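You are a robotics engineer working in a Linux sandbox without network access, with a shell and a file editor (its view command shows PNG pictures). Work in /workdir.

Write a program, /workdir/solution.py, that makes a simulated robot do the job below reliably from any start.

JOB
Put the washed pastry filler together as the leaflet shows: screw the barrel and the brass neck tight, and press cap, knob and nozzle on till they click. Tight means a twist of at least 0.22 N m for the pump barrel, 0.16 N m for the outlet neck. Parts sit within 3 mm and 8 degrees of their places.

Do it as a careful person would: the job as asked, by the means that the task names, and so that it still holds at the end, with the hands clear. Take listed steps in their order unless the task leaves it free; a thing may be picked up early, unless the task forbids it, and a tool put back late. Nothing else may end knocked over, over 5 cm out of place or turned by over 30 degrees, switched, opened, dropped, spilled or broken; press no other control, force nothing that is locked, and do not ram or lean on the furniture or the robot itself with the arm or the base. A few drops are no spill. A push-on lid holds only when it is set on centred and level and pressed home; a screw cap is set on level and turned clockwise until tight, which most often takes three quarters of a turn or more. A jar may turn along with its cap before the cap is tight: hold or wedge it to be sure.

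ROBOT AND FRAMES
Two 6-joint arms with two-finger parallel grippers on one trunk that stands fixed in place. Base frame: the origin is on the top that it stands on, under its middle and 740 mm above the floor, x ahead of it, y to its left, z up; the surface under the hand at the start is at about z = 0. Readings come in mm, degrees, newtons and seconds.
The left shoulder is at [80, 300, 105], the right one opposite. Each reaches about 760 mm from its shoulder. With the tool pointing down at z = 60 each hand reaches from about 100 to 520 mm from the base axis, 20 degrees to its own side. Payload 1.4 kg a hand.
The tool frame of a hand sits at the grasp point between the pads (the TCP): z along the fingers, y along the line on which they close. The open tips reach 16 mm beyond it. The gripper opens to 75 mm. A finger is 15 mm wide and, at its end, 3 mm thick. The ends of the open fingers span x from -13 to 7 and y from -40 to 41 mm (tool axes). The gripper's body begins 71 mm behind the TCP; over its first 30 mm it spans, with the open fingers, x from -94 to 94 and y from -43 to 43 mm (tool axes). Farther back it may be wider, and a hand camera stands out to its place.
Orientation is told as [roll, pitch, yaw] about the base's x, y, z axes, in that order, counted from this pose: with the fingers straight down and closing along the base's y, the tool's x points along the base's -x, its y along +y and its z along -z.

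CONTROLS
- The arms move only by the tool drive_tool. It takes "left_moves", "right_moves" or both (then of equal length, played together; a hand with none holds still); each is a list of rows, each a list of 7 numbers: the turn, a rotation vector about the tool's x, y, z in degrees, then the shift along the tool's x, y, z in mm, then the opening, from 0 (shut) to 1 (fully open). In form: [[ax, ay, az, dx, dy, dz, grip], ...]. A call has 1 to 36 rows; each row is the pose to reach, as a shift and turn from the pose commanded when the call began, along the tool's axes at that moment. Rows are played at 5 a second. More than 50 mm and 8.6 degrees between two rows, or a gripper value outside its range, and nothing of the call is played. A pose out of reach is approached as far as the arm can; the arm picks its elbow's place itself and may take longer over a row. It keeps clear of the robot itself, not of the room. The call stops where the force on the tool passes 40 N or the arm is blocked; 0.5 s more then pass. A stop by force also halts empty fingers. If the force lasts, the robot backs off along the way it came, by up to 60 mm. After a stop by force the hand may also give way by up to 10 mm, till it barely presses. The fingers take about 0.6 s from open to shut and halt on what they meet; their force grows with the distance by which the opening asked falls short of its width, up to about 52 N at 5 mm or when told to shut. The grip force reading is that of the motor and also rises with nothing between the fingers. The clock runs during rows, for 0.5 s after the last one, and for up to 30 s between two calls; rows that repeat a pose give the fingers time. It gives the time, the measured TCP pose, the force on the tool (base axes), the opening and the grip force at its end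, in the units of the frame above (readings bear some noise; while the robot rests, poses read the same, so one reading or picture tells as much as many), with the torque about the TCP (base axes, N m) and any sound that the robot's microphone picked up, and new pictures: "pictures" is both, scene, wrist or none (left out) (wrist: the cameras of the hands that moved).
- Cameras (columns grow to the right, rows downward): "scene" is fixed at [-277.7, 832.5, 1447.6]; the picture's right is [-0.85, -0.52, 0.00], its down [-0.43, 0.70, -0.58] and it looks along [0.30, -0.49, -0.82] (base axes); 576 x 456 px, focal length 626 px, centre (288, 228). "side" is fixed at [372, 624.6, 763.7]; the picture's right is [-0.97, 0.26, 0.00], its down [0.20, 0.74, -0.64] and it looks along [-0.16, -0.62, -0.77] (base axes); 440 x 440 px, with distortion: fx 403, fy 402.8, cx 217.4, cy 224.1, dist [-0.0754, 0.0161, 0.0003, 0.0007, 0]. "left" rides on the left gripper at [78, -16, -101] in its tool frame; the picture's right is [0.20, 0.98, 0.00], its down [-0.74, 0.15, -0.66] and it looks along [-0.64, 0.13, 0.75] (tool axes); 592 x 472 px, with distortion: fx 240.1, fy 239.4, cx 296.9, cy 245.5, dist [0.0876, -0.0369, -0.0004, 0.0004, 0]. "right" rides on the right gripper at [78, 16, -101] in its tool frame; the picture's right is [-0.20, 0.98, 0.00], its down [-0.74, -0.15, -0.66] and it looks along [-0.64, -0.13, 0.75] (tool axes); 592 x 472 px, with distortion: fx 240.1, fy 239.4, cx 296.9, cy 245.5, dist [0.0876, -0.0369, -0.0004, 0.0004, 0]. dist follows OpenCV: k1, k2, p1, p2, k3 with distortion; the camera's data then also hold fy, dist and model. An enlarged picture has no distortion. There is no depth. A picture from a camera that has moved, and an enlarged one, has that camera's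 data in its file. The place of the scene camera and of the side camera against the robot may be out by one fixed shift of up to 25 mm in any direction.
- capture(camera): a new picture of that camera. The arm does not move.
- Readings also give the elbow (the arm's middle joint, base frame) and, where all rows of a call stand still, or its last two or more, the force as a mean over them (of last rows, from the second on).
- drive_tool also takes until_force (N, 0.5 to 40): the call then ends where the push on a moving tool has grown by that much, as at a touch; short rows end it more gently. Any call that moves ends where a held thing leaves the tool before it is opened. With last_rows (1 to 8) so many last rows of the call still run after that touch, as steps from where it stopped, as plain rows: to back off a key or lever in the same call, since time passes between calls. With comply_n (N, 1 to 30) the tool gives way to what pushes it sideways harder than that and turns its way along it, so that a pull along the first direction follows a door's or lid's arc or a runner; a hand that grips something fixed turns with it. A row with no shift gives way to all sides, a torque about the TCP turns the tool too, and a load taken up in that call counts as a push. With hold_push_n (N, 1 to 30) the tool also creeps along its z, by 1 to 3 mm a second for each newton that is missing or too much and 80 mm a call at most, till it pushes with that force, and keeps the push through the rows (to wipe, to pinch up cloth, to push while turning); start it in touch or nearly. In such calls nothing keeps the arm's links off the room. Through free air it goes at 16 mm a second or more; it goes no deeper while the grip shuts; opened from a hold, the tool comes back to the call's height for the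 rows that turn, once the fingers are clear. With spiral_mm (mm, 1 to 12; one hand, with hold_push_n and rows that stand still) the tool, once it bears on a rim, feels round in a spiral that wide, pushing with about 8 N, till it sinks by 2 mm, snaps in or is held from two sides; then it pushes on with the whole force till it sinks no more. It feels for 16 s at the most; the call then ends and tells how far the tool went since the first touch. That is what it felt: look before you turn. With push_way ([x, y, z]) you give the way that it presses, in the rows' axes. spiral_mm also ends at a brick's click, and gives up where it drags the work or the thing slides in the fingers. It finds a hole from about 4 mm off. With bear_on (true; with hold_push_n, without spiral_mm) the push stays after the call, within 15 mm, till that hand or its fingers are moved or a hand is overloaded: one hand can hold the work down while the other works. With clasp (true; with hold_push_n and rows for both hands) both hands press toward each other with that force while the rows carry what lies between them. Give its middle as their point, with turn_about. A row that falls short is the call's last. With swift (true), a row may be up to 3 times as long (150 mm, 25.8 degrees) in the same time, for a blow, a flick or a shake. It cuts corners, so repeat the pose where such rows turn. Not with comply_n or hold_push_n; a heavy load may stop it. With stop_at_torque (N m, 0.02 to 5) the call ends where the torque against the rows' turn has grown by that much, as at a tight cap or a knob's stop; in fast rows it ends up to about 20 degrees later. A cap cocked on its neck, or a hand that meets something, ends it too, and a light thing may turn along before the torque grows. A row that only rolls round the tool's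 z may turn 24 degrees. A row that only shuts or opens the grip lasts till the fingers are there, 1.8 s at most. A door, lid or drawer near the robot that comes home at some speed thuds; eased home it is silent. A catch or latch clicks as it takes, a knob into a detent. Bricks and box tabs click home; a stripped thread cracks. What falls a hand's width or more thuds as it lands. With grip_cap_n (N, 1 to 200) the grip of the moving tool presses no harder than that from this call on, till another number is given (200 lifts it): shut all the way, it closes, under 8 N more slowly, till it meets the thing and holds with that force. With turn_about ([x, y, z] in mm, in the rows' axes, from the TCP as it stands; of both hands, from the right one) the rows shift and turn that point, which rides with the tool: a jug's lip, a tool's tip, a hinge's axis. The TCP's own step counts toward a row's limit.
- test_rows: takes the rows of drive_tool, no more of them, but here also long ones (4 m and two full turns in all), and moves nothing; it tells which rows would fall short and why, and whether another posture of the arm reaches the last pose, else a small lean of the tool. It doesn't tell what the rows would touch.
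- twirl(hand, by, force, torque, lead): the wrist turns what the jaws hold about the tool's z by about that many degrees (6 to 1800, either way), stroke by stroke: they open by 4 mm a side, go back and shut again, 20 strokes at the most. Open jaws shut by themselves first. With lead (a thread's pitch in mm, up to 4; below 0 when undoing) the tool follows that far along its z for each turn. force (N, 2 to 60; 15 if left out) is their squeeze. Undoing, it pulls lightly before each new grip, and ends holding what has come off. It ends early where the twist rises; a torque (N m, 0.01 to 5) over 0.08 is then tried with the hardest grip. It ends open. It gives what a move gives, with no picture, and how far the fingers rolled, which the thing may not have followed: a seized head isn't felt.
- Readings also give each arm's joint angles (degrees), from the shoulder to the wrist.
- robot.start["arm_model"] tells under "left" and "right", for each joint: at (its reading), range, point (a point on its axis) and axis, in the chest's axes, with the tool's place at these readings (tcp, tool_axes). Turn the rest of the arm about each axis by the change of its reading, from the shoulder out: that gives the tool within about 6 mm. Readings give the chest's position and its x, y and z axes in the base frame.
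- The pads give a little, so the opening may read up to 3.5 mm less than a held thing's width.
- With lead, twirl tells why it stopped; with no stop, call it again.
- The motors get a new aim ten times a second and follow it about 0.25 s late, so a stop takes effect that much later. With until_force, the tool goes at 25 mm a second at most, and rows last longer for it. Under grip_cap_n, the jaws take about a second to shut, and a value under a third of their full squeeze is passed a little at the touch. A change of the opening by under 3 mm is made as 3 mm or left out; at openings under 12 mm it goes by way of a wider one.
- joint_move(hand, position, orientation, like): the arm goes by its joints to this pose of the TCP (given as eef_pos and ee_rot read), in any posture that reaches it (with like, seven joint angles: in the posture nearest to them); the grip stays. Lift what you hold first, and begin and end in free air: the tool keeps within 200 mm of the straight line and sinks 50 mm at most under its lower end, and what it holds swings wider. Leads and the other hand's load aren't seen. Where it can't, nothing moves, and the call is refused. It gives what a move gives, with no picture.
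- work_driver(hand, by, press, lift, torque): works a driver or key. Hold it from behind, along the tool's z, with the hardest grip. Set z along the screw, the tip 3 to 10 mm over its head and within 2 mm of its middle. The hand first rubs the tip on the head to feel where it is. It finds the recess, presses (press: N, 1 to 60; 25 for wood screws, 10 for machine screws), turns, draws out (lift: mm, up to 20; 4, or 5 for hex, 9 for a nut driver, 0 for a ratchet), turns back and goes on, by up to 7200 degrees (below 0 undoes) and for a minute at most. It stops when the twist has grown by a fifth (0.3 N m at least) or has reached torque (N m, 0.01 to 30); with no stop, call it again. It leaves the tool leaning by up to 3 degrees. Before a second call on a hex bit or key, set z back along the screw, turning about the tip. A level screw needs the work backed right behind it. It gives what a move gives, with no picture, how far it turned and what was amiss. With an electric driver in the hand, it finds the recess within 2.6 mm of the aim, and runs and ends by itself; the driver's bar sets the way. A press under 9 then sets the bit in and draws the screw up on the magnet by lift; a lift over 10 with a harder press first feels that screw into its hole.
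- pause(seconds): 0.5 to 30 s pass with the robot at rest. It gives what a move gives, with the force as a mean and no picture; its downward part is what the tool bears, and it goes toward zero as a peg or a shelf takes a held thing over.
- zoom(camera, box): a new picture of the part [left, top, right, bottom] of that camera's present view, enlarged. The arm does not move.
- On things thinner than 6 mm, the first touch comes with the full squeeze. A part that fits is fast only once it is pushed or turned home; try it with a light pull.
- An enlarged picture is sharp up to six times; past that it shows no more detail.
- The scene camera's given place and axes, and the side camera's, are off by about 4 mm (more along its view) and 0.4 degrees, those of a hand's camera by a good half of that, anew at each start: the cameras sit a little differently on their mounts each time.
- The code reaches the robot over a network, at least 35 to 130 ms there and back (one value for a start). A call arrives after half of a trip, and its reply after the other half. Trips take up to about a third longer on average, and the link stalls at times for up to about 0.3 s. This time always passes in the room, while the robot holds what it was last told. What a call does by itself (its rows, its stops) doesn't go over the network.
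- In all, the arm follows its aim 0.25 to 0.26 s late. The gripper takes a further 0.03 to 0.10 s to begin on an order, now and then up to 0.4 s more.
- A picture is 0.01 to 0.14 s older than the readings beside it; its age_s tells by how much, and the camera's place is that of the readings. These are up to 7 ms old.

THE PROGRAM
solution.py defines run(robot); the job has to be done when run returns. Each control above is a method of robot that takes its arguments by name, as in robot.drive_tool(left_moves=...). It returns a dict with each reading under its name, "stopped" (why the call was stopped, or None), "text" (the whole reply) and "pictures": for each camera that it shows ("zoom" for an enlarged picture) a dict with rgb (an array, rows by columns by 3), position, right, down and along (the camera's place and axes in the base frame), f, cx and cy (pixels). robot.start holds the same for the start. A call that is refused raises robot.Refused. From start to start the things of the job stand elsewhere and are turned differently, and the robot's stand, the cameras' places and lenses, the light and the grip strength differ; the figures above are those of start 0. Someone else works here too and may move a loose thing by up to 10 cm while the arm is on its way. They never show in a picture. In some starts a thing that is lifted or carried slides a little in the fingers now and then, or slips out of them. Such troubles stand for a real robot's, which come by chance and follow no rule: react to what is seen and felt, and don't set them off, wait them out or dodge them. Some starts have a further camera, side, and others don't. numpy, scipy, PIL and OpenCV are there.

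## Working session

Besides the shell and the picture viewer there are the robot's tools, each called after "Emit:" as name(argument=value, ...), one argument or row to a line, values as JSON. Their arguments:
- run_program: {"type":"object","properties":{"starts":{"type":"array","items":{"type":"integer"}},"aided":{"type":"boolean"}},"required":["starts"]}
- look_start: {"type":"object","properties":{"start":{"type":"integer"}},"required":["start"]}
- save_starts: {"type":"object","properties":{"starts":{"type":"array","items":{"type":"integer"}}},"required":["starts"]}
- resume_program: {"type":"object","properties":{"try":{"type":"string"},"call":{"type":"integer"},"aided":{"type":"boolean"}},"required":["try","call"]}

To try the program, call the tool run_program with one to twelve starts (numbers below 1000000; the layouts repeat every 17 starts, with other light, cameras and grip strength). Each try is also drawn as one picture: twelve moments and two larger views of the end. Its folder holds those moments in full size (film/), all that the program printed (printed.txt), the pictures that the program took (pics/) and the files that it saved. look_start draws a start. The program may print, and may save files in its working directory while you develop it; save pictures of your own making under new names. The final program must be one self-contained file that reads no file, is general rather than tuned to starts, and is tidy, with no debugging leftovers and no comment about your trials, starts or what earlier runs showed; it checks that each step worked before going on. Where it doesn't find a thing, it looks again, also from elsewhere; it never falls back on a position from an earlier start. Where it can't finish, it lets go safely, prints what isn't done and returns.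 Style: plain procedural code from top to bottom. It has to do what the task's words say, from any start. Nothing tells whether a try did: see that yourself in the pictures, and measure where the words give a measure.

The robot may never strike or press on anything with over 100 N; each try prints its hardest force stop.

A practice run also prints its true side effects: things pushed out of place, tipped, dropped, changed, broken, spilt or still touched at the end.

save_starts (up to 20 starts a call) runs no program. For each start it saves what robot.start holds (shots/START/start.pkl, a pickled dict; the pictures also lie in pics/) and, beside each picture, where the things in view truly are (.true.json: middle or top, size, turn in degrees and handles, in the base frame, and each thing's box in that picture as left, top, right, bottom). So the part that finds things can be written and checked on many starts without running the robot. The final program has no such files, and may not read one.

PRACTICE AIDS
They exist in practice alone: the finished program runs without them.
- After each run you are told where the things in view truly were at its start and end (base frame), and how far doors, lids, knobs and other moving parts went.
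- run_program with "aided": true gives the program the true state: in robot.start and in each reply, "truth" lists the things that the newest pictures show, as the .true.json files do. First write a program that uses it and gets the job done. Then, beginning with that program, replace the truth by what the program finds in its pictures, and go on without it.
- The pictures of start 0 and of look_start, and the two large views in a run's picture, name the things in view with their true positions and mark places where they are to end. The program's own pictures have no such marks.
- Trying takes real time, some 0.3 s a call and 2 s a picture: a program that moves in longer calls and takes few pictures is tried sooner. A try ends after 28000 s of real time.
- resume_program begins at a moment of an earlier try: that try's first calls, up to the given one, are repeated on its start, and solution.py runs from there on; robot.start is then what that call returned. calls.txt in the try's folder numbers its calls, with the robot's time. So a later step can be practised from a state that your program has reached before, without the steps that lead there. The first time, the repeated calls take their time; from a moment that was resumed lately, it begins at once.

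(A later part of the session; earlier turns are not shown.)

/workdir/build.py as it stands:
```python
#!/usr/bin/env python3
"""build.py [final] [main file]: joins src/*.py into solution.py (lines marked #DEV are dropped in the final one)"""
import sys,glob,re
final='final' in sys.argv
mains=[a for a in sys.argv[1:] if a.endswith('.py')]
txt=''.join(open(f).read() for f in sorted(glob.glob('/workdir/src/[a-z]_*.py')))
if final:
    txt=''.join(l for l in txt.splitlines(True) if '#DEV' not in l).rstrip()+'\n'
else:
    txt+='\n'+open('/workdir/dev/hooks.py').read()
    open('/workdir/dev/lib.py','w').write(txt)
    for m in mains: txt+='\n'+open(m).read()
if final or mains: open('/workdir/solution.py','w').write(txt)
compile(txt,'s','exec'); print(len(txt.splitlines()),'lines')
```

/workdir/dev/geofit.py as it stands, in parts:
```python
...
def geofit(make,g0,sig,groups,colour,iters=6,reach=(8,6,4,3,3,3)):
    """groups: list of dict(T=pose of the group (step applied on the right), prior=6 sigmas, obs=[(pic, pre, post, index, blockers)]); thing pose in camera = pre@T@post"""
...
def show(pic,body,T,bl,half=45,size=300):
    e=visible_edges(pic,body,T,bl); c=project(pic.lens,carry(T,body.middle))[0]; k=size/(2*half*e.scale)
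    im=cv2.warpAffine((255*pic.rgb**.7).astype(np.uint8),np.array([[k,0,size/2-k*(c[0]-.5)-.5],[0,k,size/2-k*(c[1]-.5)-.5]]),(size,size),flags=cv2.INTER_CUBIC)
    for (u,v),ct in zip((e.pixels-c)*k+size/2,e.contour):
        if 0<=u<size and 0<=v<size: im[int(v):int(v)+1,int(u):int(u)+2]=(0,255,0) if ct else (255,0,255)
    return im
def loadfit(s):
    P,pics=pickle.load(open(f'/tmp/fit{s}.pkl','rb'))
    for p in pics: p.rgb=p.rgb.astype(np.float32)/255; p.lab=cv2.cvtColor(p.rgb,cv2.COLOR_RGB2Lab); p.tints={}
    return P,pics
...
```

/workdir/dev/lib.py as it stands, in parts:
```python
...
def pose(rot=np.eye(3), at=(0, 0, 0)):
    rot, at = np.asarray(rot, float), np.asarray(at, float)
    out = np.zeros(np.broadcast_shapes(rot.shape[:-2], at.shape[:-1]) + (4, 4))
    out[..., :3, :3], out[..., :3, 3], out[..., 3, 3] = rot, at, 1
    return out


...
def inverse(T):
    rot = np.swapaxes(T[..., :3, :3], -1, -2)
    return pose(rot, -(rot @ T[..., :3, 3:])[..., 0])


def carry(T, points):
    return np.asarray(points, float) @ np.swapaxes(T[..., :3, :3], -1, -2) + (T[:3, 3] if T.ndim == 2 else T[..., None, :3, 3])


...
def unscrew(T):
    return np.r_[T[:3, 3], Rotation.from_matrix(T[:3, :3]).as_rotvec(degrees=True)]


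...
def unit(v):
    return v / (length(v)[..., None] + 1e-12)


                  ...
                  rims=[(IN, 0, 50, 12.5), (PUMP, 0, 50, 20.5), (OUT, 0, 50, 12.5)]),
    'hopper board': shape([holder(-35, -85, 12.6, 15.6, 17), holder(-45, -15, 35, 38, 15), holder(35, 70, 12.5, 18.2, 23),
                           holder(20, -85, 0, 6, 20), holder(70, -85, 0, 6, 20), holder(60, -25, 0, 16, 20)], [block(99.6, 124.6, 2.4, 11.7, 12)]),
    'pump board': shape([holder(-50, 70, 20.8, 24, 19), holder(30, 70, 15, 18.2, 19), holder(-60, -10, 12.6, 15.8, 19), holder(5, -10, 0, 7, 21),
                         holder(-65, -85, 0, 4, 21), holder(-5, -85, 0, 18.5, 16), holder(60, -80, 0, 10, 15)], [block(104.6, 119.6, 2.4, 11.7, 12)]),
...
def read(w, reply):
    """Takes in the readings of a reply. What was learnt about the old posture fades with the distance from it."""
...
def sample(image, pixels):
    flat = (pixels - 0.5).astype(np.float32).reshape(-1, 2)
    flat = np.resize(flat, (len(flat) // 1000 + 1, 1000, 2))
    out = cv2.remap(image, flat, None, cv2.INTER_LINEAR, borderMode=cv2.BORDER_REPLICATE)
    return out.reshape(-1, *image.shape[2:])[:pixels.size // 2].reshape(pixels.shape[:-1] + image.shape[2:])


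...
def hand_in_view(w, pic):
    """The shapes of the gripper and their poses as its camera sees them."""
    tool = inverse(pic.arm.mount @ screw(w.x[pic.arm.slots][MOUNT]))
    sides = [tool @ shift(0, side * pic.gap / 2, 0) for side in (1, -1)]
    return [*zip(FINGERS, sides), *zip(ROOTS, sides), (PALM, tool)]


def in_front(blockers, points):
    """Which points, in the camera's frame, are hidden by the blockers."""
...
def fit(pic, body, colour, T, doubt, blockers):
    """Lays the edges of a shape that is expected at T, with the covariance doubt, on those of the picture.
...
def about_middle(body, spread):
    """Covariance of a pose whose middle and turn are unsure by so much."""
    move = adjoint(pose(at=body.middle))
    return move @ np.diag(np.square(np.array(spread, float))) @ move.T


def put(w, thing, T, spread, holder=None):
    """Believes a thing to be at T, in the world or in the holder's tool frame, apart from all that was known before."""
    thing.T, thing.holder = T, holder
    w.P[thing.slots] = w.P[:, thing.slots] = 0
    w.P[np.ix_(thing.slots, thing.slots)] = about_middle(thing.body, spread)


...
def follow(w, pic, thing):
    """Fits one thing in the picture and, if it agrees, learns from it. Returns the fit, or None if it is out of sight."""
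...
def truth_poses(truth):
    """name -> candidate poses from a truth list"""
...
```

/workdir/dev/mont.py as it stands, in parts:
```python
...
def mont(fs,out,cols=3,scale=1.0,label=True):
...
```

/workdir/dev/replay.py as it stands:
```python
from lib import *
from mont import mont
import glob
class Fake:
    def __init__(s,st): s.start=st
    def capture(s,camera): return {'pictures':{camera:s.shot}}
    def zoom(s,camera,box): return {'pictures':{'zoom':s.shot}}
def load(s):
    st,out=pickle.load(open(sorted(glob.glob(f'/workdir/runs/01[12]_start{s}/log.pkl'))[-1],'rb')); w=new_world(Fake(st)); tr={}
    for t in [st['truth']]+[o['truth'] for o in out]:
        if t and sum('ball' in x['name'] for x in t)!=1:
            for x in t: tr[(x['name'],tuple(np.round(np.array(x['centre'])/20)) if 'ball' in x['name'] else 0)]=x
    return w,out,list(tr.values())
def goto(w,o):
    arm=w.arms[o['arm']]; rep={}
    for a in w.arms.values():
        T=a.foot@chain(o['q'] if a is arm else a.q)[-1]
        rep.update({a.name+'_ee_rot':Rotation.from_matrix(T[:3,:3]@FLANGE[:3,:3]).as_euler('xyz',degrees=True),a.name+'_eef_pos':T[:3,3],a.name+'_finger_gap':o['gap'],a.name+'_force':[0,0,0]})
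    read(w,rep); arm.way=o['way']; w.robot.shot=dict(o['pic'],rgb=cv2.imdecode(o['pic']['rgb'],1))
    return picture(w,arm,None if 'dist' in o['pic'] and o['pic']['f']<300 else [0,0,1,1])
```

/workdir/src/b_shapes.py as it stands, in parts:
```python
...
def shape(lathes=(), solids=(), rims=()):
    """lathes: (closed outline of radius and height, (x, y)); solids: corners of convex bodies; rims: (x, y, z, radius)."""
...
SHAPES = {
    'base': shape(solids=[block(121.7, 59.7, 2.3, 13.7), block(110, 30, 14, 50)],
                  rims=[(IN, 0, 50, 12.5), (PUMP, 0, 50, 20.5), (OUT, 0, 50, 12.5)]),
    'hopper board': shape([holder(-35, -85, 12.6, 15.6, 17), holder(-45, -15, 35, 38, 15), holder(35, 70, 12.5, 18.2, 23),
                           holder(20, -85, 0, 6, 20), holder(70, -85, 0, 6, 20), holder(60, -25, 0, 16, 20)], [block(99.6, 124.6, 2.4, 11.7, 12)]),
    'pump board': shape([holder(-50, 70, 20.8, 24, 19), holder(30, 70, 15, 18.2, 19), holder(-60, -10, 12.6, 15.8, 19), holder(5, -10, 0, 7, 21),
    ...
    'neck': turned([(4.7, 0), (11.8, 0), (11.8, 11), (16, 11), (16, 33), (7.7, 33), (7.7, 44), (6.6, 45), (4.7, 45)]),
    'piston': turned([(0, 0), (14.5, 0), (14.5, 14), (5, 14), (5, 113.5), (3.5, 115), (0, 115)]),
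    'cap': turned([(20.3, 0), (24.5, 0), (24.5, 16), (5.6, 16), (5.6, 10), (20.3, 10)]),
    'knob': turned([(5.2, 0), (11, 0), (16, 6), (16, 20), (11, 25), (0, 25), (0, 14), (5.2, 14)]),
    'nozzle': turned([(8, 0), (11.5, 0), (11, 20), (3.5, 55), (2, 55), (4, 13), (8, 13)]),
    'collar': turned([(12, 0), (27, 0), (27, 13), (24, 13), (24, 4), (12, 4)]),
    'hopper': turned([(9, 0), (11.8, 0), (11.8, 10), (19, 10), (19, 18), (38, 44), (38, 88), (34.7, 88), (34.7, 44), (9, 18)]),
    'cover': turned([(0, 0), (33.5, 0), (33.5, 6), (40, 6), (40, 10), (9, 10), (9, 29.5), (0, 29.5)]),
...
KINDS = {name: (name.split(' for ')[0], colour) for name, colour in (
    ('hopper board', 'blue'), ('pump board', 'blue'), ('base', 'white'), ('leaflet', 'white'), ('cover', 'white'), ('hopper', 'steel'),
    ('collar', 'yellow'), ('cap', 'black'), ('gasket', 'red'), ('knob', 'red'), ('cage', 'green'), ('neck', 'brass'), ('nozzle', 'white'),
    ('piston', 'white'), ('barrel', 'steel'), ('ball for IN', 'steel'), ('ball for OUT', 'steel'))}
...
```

View /tmp/a.png

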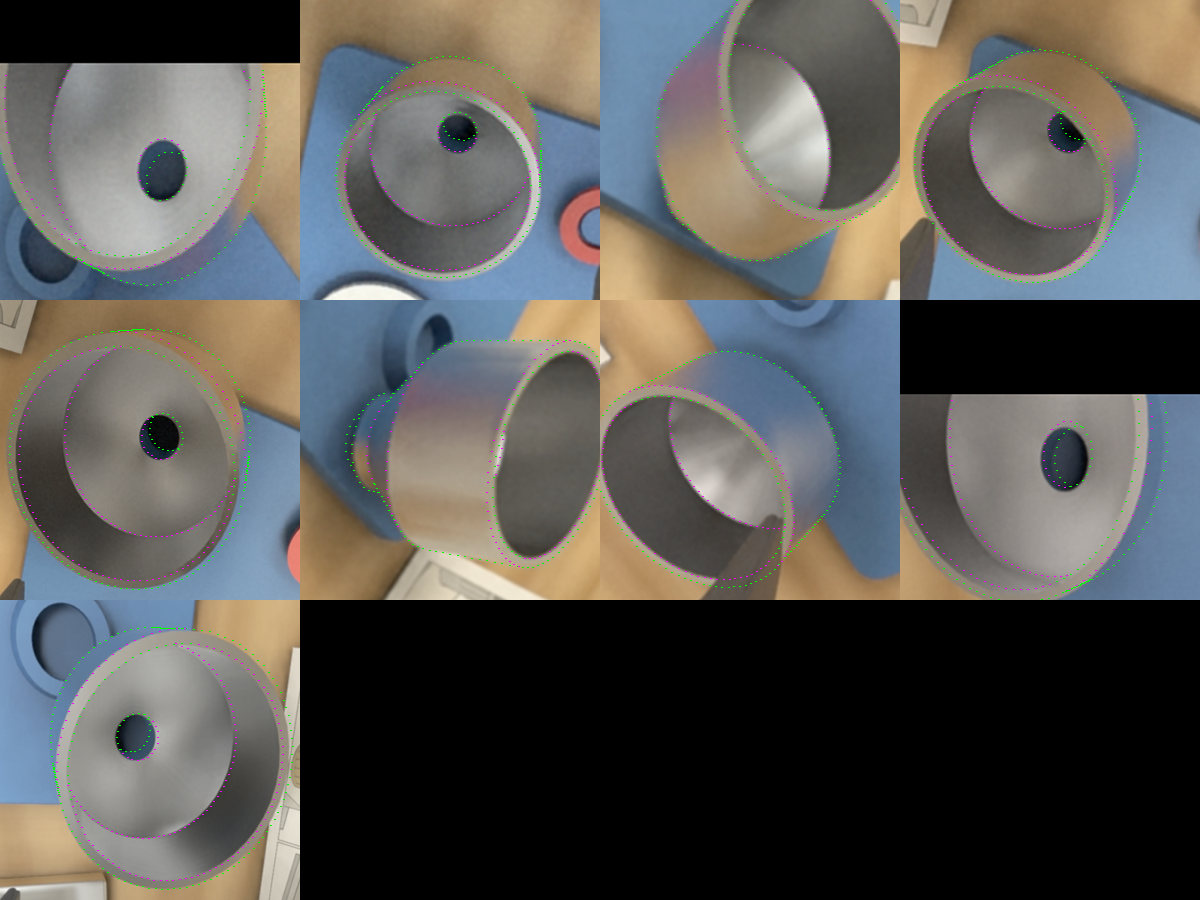

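```bash
cd /workdir; python3 - <<'E'
import re
p='src/b_shapes.py'; s=open(p).read()
s=s.replace("[(8, 0), (11.5, 0), (11, 20), (3.5, 55), (2, 55), (4, 13), (8, 13)]","[(8.1, 0), (11.5, 0), (11.5, 20), (4.1, 55), (2, 55), (4, 13), (8.1, 13)]")
s=s.replace("[(0, 0), (14.5, 0), (14.5, 14), (5, 14), (5, 113.5), (3.5, 115), (0, 115)]","[(0, 0), (14.4, 0), (14.4, 13.7), (4.95, 13.7), (4.95, 113), (3.7, 114.2), (0, 114.2)]")
s=s.replace("(38, 44), (38, 88), (34.7, 88), (34.7, 44), (9, 18)","(37.9, 44), (37.9, 88), (34.6, 88), (34.6, 44), (9, 18)")
open(p,'w').write(s)
E
python3 build.py; cat > /tmp/t8.py <<'E'
import sys; sys.path.insert(0,'/workdir/dev')
from geofit import *
import collections
S=collections.defaultdict(list)
for s in (0,1,2,3,5,6,7,8,9,10,11,12,13):
    P,pics=loadfit(s)
    for p in pics:
        if not p.ok: continue
        H,W=p.rgb.shape[:2]; lab=np.zeros((H,W),np.uint8); back=inverse(p.pose); names=list(P)
        items=[(n,SHAPES[KINDS[n][0]],back@P[n]) for n in names]
        u,v=np.meshgrid(np.arange(8,W-8,6),np.arange(8,H-8,6)); px=np.c_[u.ravel(),v.ravel()]+.5
        rays=unit(np.c_[(px-p.lens.centre)/p.lens.focal,np.ones(len(px))]); wr=rays@p.pose[:3,:3].T; t=-p.pose[2,3]/np.minimum(wr[:,2],-.05); pts=rays*t[:,None]
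        M={n:in_front([(b,T)],pts) for n,b,T in items}; hand=in_front(p.hand,pts); g=carry(p.pose,pts)
        er=lambda m,k=1:(cv2.erode if k>0 else cv2.dilate)(m.reshape(u.shape).astype(np.uint8),np.ones((3,3))).ravel()>0
        col=sample(p.rgb,px); small=[n for n in names if n not in('base','leaflet') and 'board' not in n]
        for n in names:
            if n=='leaflet': continue
            m=er(M[n])&~er(hand,-1)
            for k in small+['base']:
                if k!=n: m&=~er(M[k],-1)
            if m.sum(): S[KINDS[n][0].split()[-1]].append(np.c_[col[m],np.full(m.sum(),s),np.full(m.sum(),p.arm.name=='left')])
        loc=carry(inverse(P['base']),g); m=~er(hand|np.any(list(M.values()),0),-1)&(abs(loc[:,0])<400)&(abs(loc[:,1])<130)
        S['wood'].append(np.c_[col[m],np.full(m.sum(),s),np.full(m.sum(),p.arm.name=='left')])
        m=er(hand); S['hand'].append(np.c_[col[m],np.full(m.sum(),s),np.full(m.sum(),p.arm.name=='left')])
S={k:np.concatenate(v) for k,v in S.items()}; pickle.dump(S,open('/tmp/col.pkl','wb'))
for k,v in S.items():
    l=np.log(v[:,:3]+.02); f=np.c_[l[:,0]-l[:,1],l[:,2]-l[:,1],v[:,:3].max(1)]
    print('%8s %7d'%(k,len(v)),'r-g',np.percentile(f[:,0],[3,25,50,75,97]),'b-g',np.percentile(f[:,1],[3,25,50,75,97]),'max',np.percentile(f[:,2],[3,25,50,75,97]))
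for s in (0,1,2,3,5,6,7,8,9,10,11,12,13):
  for h in (0,1):
    o=[]
    for k in ('base','board','wood'):
        v=S[k]; v=v[(v[:,3]==s)&(v[:,4]==h)]; l=np.log(v[:,:3]+.02)
        o.append(np.median(np.c_[l[:,0]-l[:,1],l[:,2]-l[:,1],v[:,:3].max(1)],0))
    print(s,h,*o)
E
python3 /tmp/t8.py
```

```text
752 lines
    ball     920 r-g [-0.03  0.03  0.06  0.09  0.15] b-g [-0.21 -0.13 -0.09 -0.04  0.12] max [0.35 0.46 0.54 0.72 0.99]
  hopper   16472 r-g [-0.33  0.    0.03  0.06  0.22] b-g [-0.25 -0.08 -0.04  0.    0.34] max [0.15 0.27 0.38 0.47 0.64]
   cover    7317 r-g [0.   0.03 0.05 0.07 0.09] b-g [-0.16 -0.13 -0.09 -0.07 -0.01] max [0.21 0.75 0.84 0.92 1.  ]
  gasket    1539 r-g [0.85 0.96 1.02 1.07 1.13] b-g [-0.28 -0.21 -0.18 -0.15 -0.09] max [0.54 0.64 0.71 0.76 0.89]
   board  310701 r-g [-0.42 -0.37 -0.34 -0.31 -0.25] b-g [0.23 0.27 0.31 0.34 0.39] max [0.31 0.49 0.56 0.62 0.73]
    base  116485 r-g [-0.    0.03  0.04  0.07  0.11] b-g [-0.2  -0.13 -0.09 -0.06  0.  ] max [0.33 0.58 0.78 0.93 1.  ]
    wood  213616 r-g [0.2  0.24 0.26 0.28 0.31] b-g [-0.52 -0.45 -0.41 -0.37 -0.3 ] max [0.47 0.6  0.66 0.73 0.86]
    hand   16600 r-g [0.02 0.07 0.1  0.13 0.23] b-g [-0.32 -0.18 -0.12 -0.07  0.02] max [0.17 0.21 0.23 0.25 0.33]
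  barrel   13187 r-g [-0.45 -0.02  0.04  0.08  0.15] b-g [-0.21 -0.13 -0.05  0.04  0.35] max [0.12 0.38 0.47 0.55 0.91]
     cap    2988 r-g [-0.23  0.01  0.02  0.04  0.14] b-g [-0.15 -0.05 -0.02  0.    0.25] max [0.12 0.22 0.27 0.31 0.39]
    knob    2711 r-g [0.75 0.98 1.08 1.13 1.18] b-g [-0.33 -0.25 -0.2  -0.16 -0.04] max [0.47 0.67 0.73 0.82 0.95]
    neck    6443 r-g [0.   0.25 0.32 0.35 0.46] b-g [-1.6  -1.33 -1.18 -1.   -0.17] max [0.22 0.41 0.51 0.65 0.98]
  nozzle    4233 r-g [0.   0.03 0.04 0.05 0.08] b-g [-0.17 -0.11 -0.08 -0.07 -0.03] max [0.48 0.73 0.84 0.91 1.  ]
  piston    2445 r-g [-0.22  0.01  0.04  0.06  0.1 ] b-g [-0.18 -0.12 -0.08 -0.02  0.26] max [0.34 0.51 0.68 0.81 1.  ]
  collar    1508 r-g [0.14 0.22 0.24 0.26 0.4 ] b-g [-2.35 -1.32 -1.01 -0.81 -0.64] max [0.36 0.58 0.71 0.84 1.  ]
    cage     400 r-g [-0.77 -0.55 -0.45 -0.29  0.09] b-g [-0.74 -0.58 -0.5  -0.43 -0.18] max [0.13 0.25 0.33 0.44 0.67]
0 0 [ 0.04 -0.13  0.86] [-0.35  0.26  0.6 ] [ 0.24 -0.45  0.72]
0 1 [ 0.01 -0.05  0.76] [-0.37  0.33  0.57] [ 0.22 -0.38  0.66]
1 0 [ 0.06 -0.16  0.71] [-0.34  0.25  0.54] [ 0.27 -0.5   0.65]
1 1 [ 0.07 -0.14  0.84] [-0.31  0.27  0.53] [ 0.28 -0.45  0.71]
2 0 [ 0.05 -0.09  0.83] [-0.32  0.26  0.56] [ 0.28 -0.44  0.7 ]
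2 1 [ 0.06 -0.07  0.91] [-0.3   0.3   0.67] [ 0.27 -0.4   0.74]
3 0 [ 0.   -0.03  0.9 ] [-0.37  0.37  0.65] [ 0.21 -0.33  0.7 ]
3 1 [0.   0.   0.78] [-0.39  0.41  0.58] [ 0.21 -0.29  0.63]
5 0 [ 0.07 -0.15  0.74] [-0.33  0.26  0.58] [ 0.27 -0.48  0.68]
5 1 [ 0.07 -0.15  0.75] [-0.32  0.26  0.51] [ 0.28 -0.47  0.65]
6 0 [ 0.03 -0.07  0.89] [-0.34  0.32  0.57] [ 0.24 -0.39  0.66]
6 1 [ 0.06 -0.09  0.78] [-0.33  0.3   0.55] [ 0.27 -0.43  0.7 ]
7 0 [ 0.04 -0.08  0.71] [-0.35  0.32  0.53] [ 0.26 -0.41  0.63]
7 1 [ 0.05 -0.11  0.76] [-0.33  0.28  0.52] [ 0.26 -0.43  0.66]
8 0 [ 0.04 -0.07  0.63] [-0.37  0.35  0.52] [ 0.24 -0.38  0.58]
8 1 [ 0.04 -0.05  0.71] [-0.37  0.36  0.54] [ 0.24 -0.36  0.64]
9 0 [ 0.04 -0.07  0.7 ] [-0.34  0.32  0.57] [ 0.25 -0.39  0.64]
9 1 [ 0.04 -0.15  0.84] [-0.36  0.25  0.49] [ 0.25 -0.48  0.71]
10 0 [ 0.06 -0.1   0.8 ] [-0.33  0.28  0.69] [ 0.26 -0.42  0.79]
10 1 [ 0.09 -0.12  0.76] [-0.29  0.26  0.55] [ 0.29 -0.44  0.73]
11 0 [ 0.04 -0.1   0.74] [-0.34  0.3   0.51] [ 0.26 -0.43  0.62]
11 1 [ 0.05 -0.08  0.74] [-0.34  0.32  0.51] [ 0.26 -0.39  0.66]
12 0 [ 0.05 -0.08  0.62] [-0.36  0.34  0.57] [ 0.26 -0.4   0.6 ]
12 1 [ 0.02 -0.08  0.87] [-0.36  0.31  0.62] [ 0.22 -0.39  0.68]
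13 0 [ 0.05 -0.07  0.91] [-0.32  0.33  0.61] [ 0.27 -0.38  0.74]
13 1 [ 0.04 -0.07  0.8 ] [-0.32  0.32  0.55] [ 0.26 -0.39  0.62]
```

```bash
cd /workdir; cat > /tmp/t9.py <<'E'
import sys; sys.path.insert(0,'/workdir/dev')
from geofit import *
ims=[]
for s in (5,9):
    w,out,tr=load(s); tp=truth_poses(tr)
    for n in ('base','hopper board','pump board','leaflet'): put(w,w.things[n],tp[n][0],[.4,.4,.1,.05,.05,.4])
    for o in out:
        if o['tag']=='first': ims.append((goto(w,o).rgb*255).astype(np.uint8))
    print([t for t in tr if 'leaflet' in t['name']])
mont(ims,'/tmp/a.png',3,.68)
E
python3 /tmp/t9.py; ls runs/012_start14 runs/012_start14/film
```

```text
[{'name': 'filler leaflet', 'centre': [600.0, 207.0, 133.0], 'size': [420.0, 193.0, 265.0], 'yaw': -90.0, 'tilt': 0, 'foot_top_z': [0.0, 265.0]}]
[{'name': 'filler leaflet', 'centre': [603.0, 9.0, 133.0], 'size': [420.0, 193.0, 265.0], 'yaw': -89.0, 'tilt': 0, 'foot_top_z': [0.0, 265.0]}]
runs/012_start14:
calls.txt
film
film.png
pics
printed.txt
solution.py

runs/012_start14/film:
00_0s.png
01_6s.png
02_11s.png
03_23s.png
04_29s.png
05_35s.png
06_42s.png
07_47s.png
08_52s.png
09_64s.png
10_69s.png
11_69s.png
```

View /tmp/a.png

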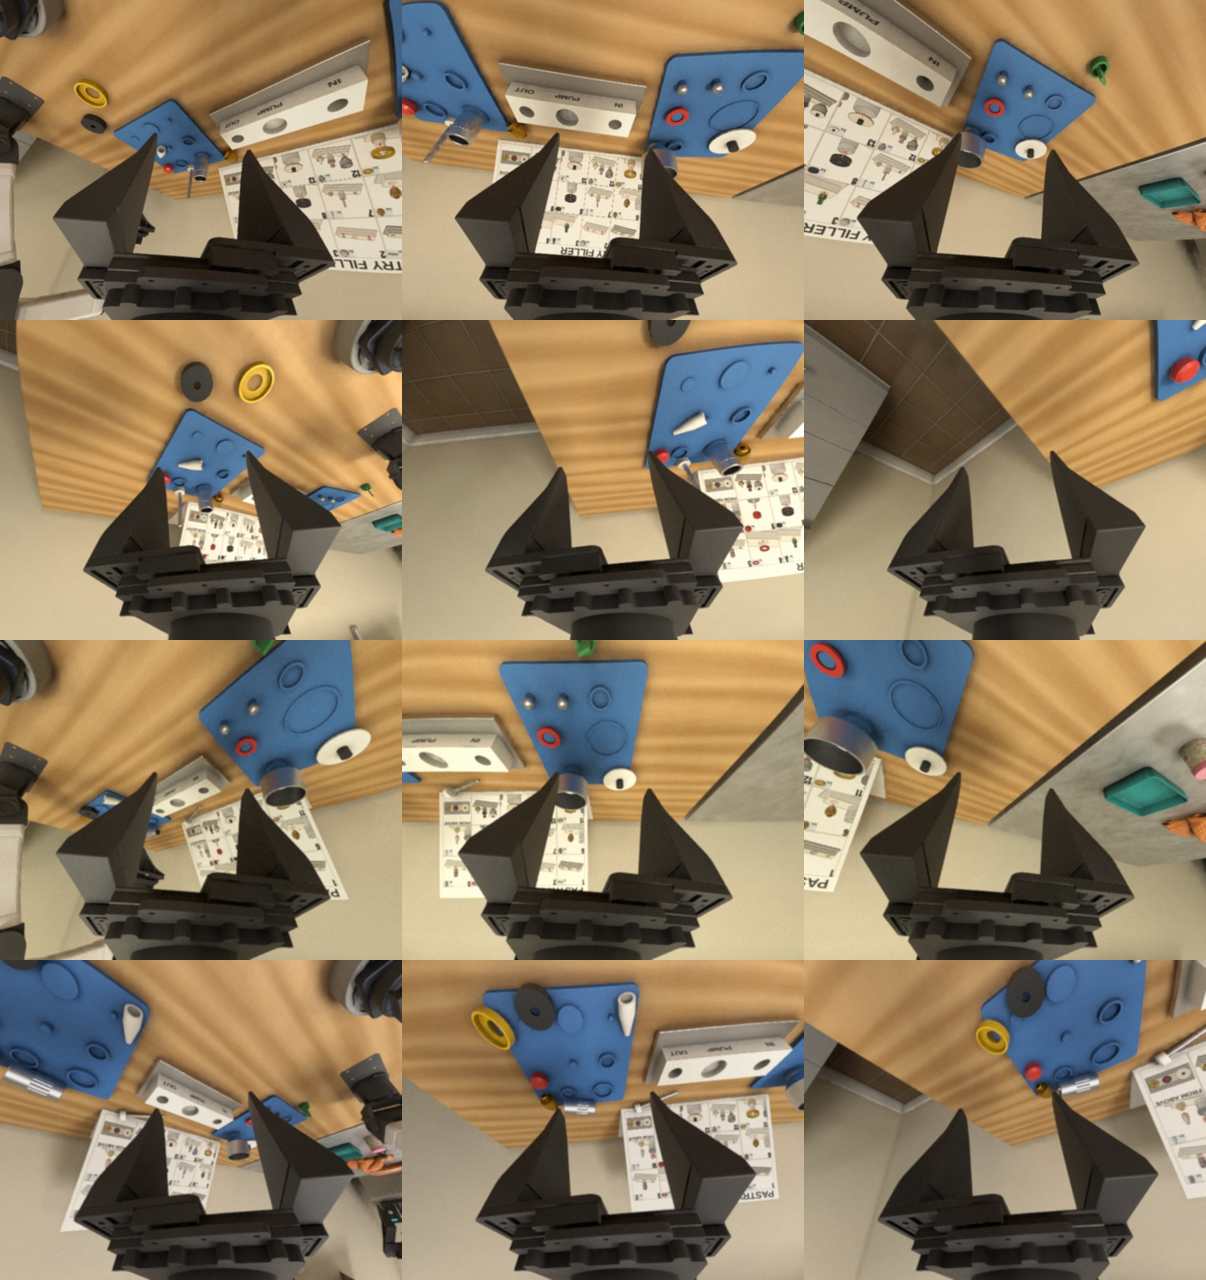

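```bash
cd /workdir; cat > /tmp/t9.py <<'E'
import sys; sys.path.insert(0,'/workdir/dev')
from geofit import *
ims=[]; obs=[]
for s in (5,6,7,8,9,10,11,12,13,0):
    w,out,tr=load(s); tp=truth_poses(tr)
    if 'leaflet' not in tp: continue
    for n in ('base','hopper board','pump board'): put(w,w.things[n],tp[n][0],[.4,.4,.1,.05,.05,.4])
    for o in [o for o in out if o['tag']!='first']+[o for o in out if o['tag']=='first']:
        pic=goto(w,o)
        ok=sum(bool((f:=follow(w,pic,w.things[n])) and f.good) for n in ('base','hopper board','pump board'))
        T=inverse(pic.pose)@tp['leaflet'][0]
        if ok>1 and (o['tag']=='first' or o['tag'][0]=='wide'): obs.append((pic,T,np.eye(4),0,hand_in_view(w,pic)))
    print(s,unscrew(inverse(tp['base'][0])@tp['leaflet'][0]))
mk=lambda g:[shape(solids=[[(x,y,z) for x in(-g[0],g[0]) for y,z in((g[1],2),(g[2],g[3]),(96,2))]])]
best=[]
for y in range(-20,100,10):
    b=mk([210,-96,y,265])[0]; best.append((np.mean([f.match for o in obs if (f:=fit(o[0],b,'',o[1],about_middle(b,[1,1,1,.3,.3,.3]),o[4]))]).round(2),y))
print(best)
g=geofit(mk,[210,-96,max(best)[1],265],[3,3,8,3],[dict(prior=[1,1,1,.3,.3,.3],obs=[o]) for o in obs],'')
mont([show(o[0],mk(g)[0],o[1],o[4],330,400) for o in obs[::3][:9]],'/tmp/a.png',3)
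E
python3 /tmp/t9.py
```

```text
5 [  8. 255.   0.   0.   0.   0.]
6 [ -1. 266.   0.   0.   0.   0.]
7 [  9. 264.   0.   0.   0.   0.]
8 [  0. 255.   0.   0.   0.   0.]
9 [-44. 258.   0.   0.   0.   1.]
10 [-13. 256.   0.   0.   0.   1.]
11 [  4. 255.   0.   0.   0.   0.]
12 [-21. 256.   0.   0.   0.   2.]
13 [-16.97 264.46   0.     0.     0.    -1.  ]
0 [  0. 255.   0.   0.   0.   0.]
[(np.float64(0.64), -20), (np.float64(0.65), -10), (np.float64(0.66), 0), (np.float64(0.67), 10), (np.float64(0.68), 20), (np.float64(0.7), 30), (np.float64(0.73), 40), (np.float64(0.75), 50), (np.float64(0.71), 60), (np.float64(0.68), 70), (np.float64(0.66), 80), (np.float64(0.66), 90)]
[211.15 -94.13  52.09 265.26] sd [0.27 0.25 1.43 0.78] res mm 0.54
```

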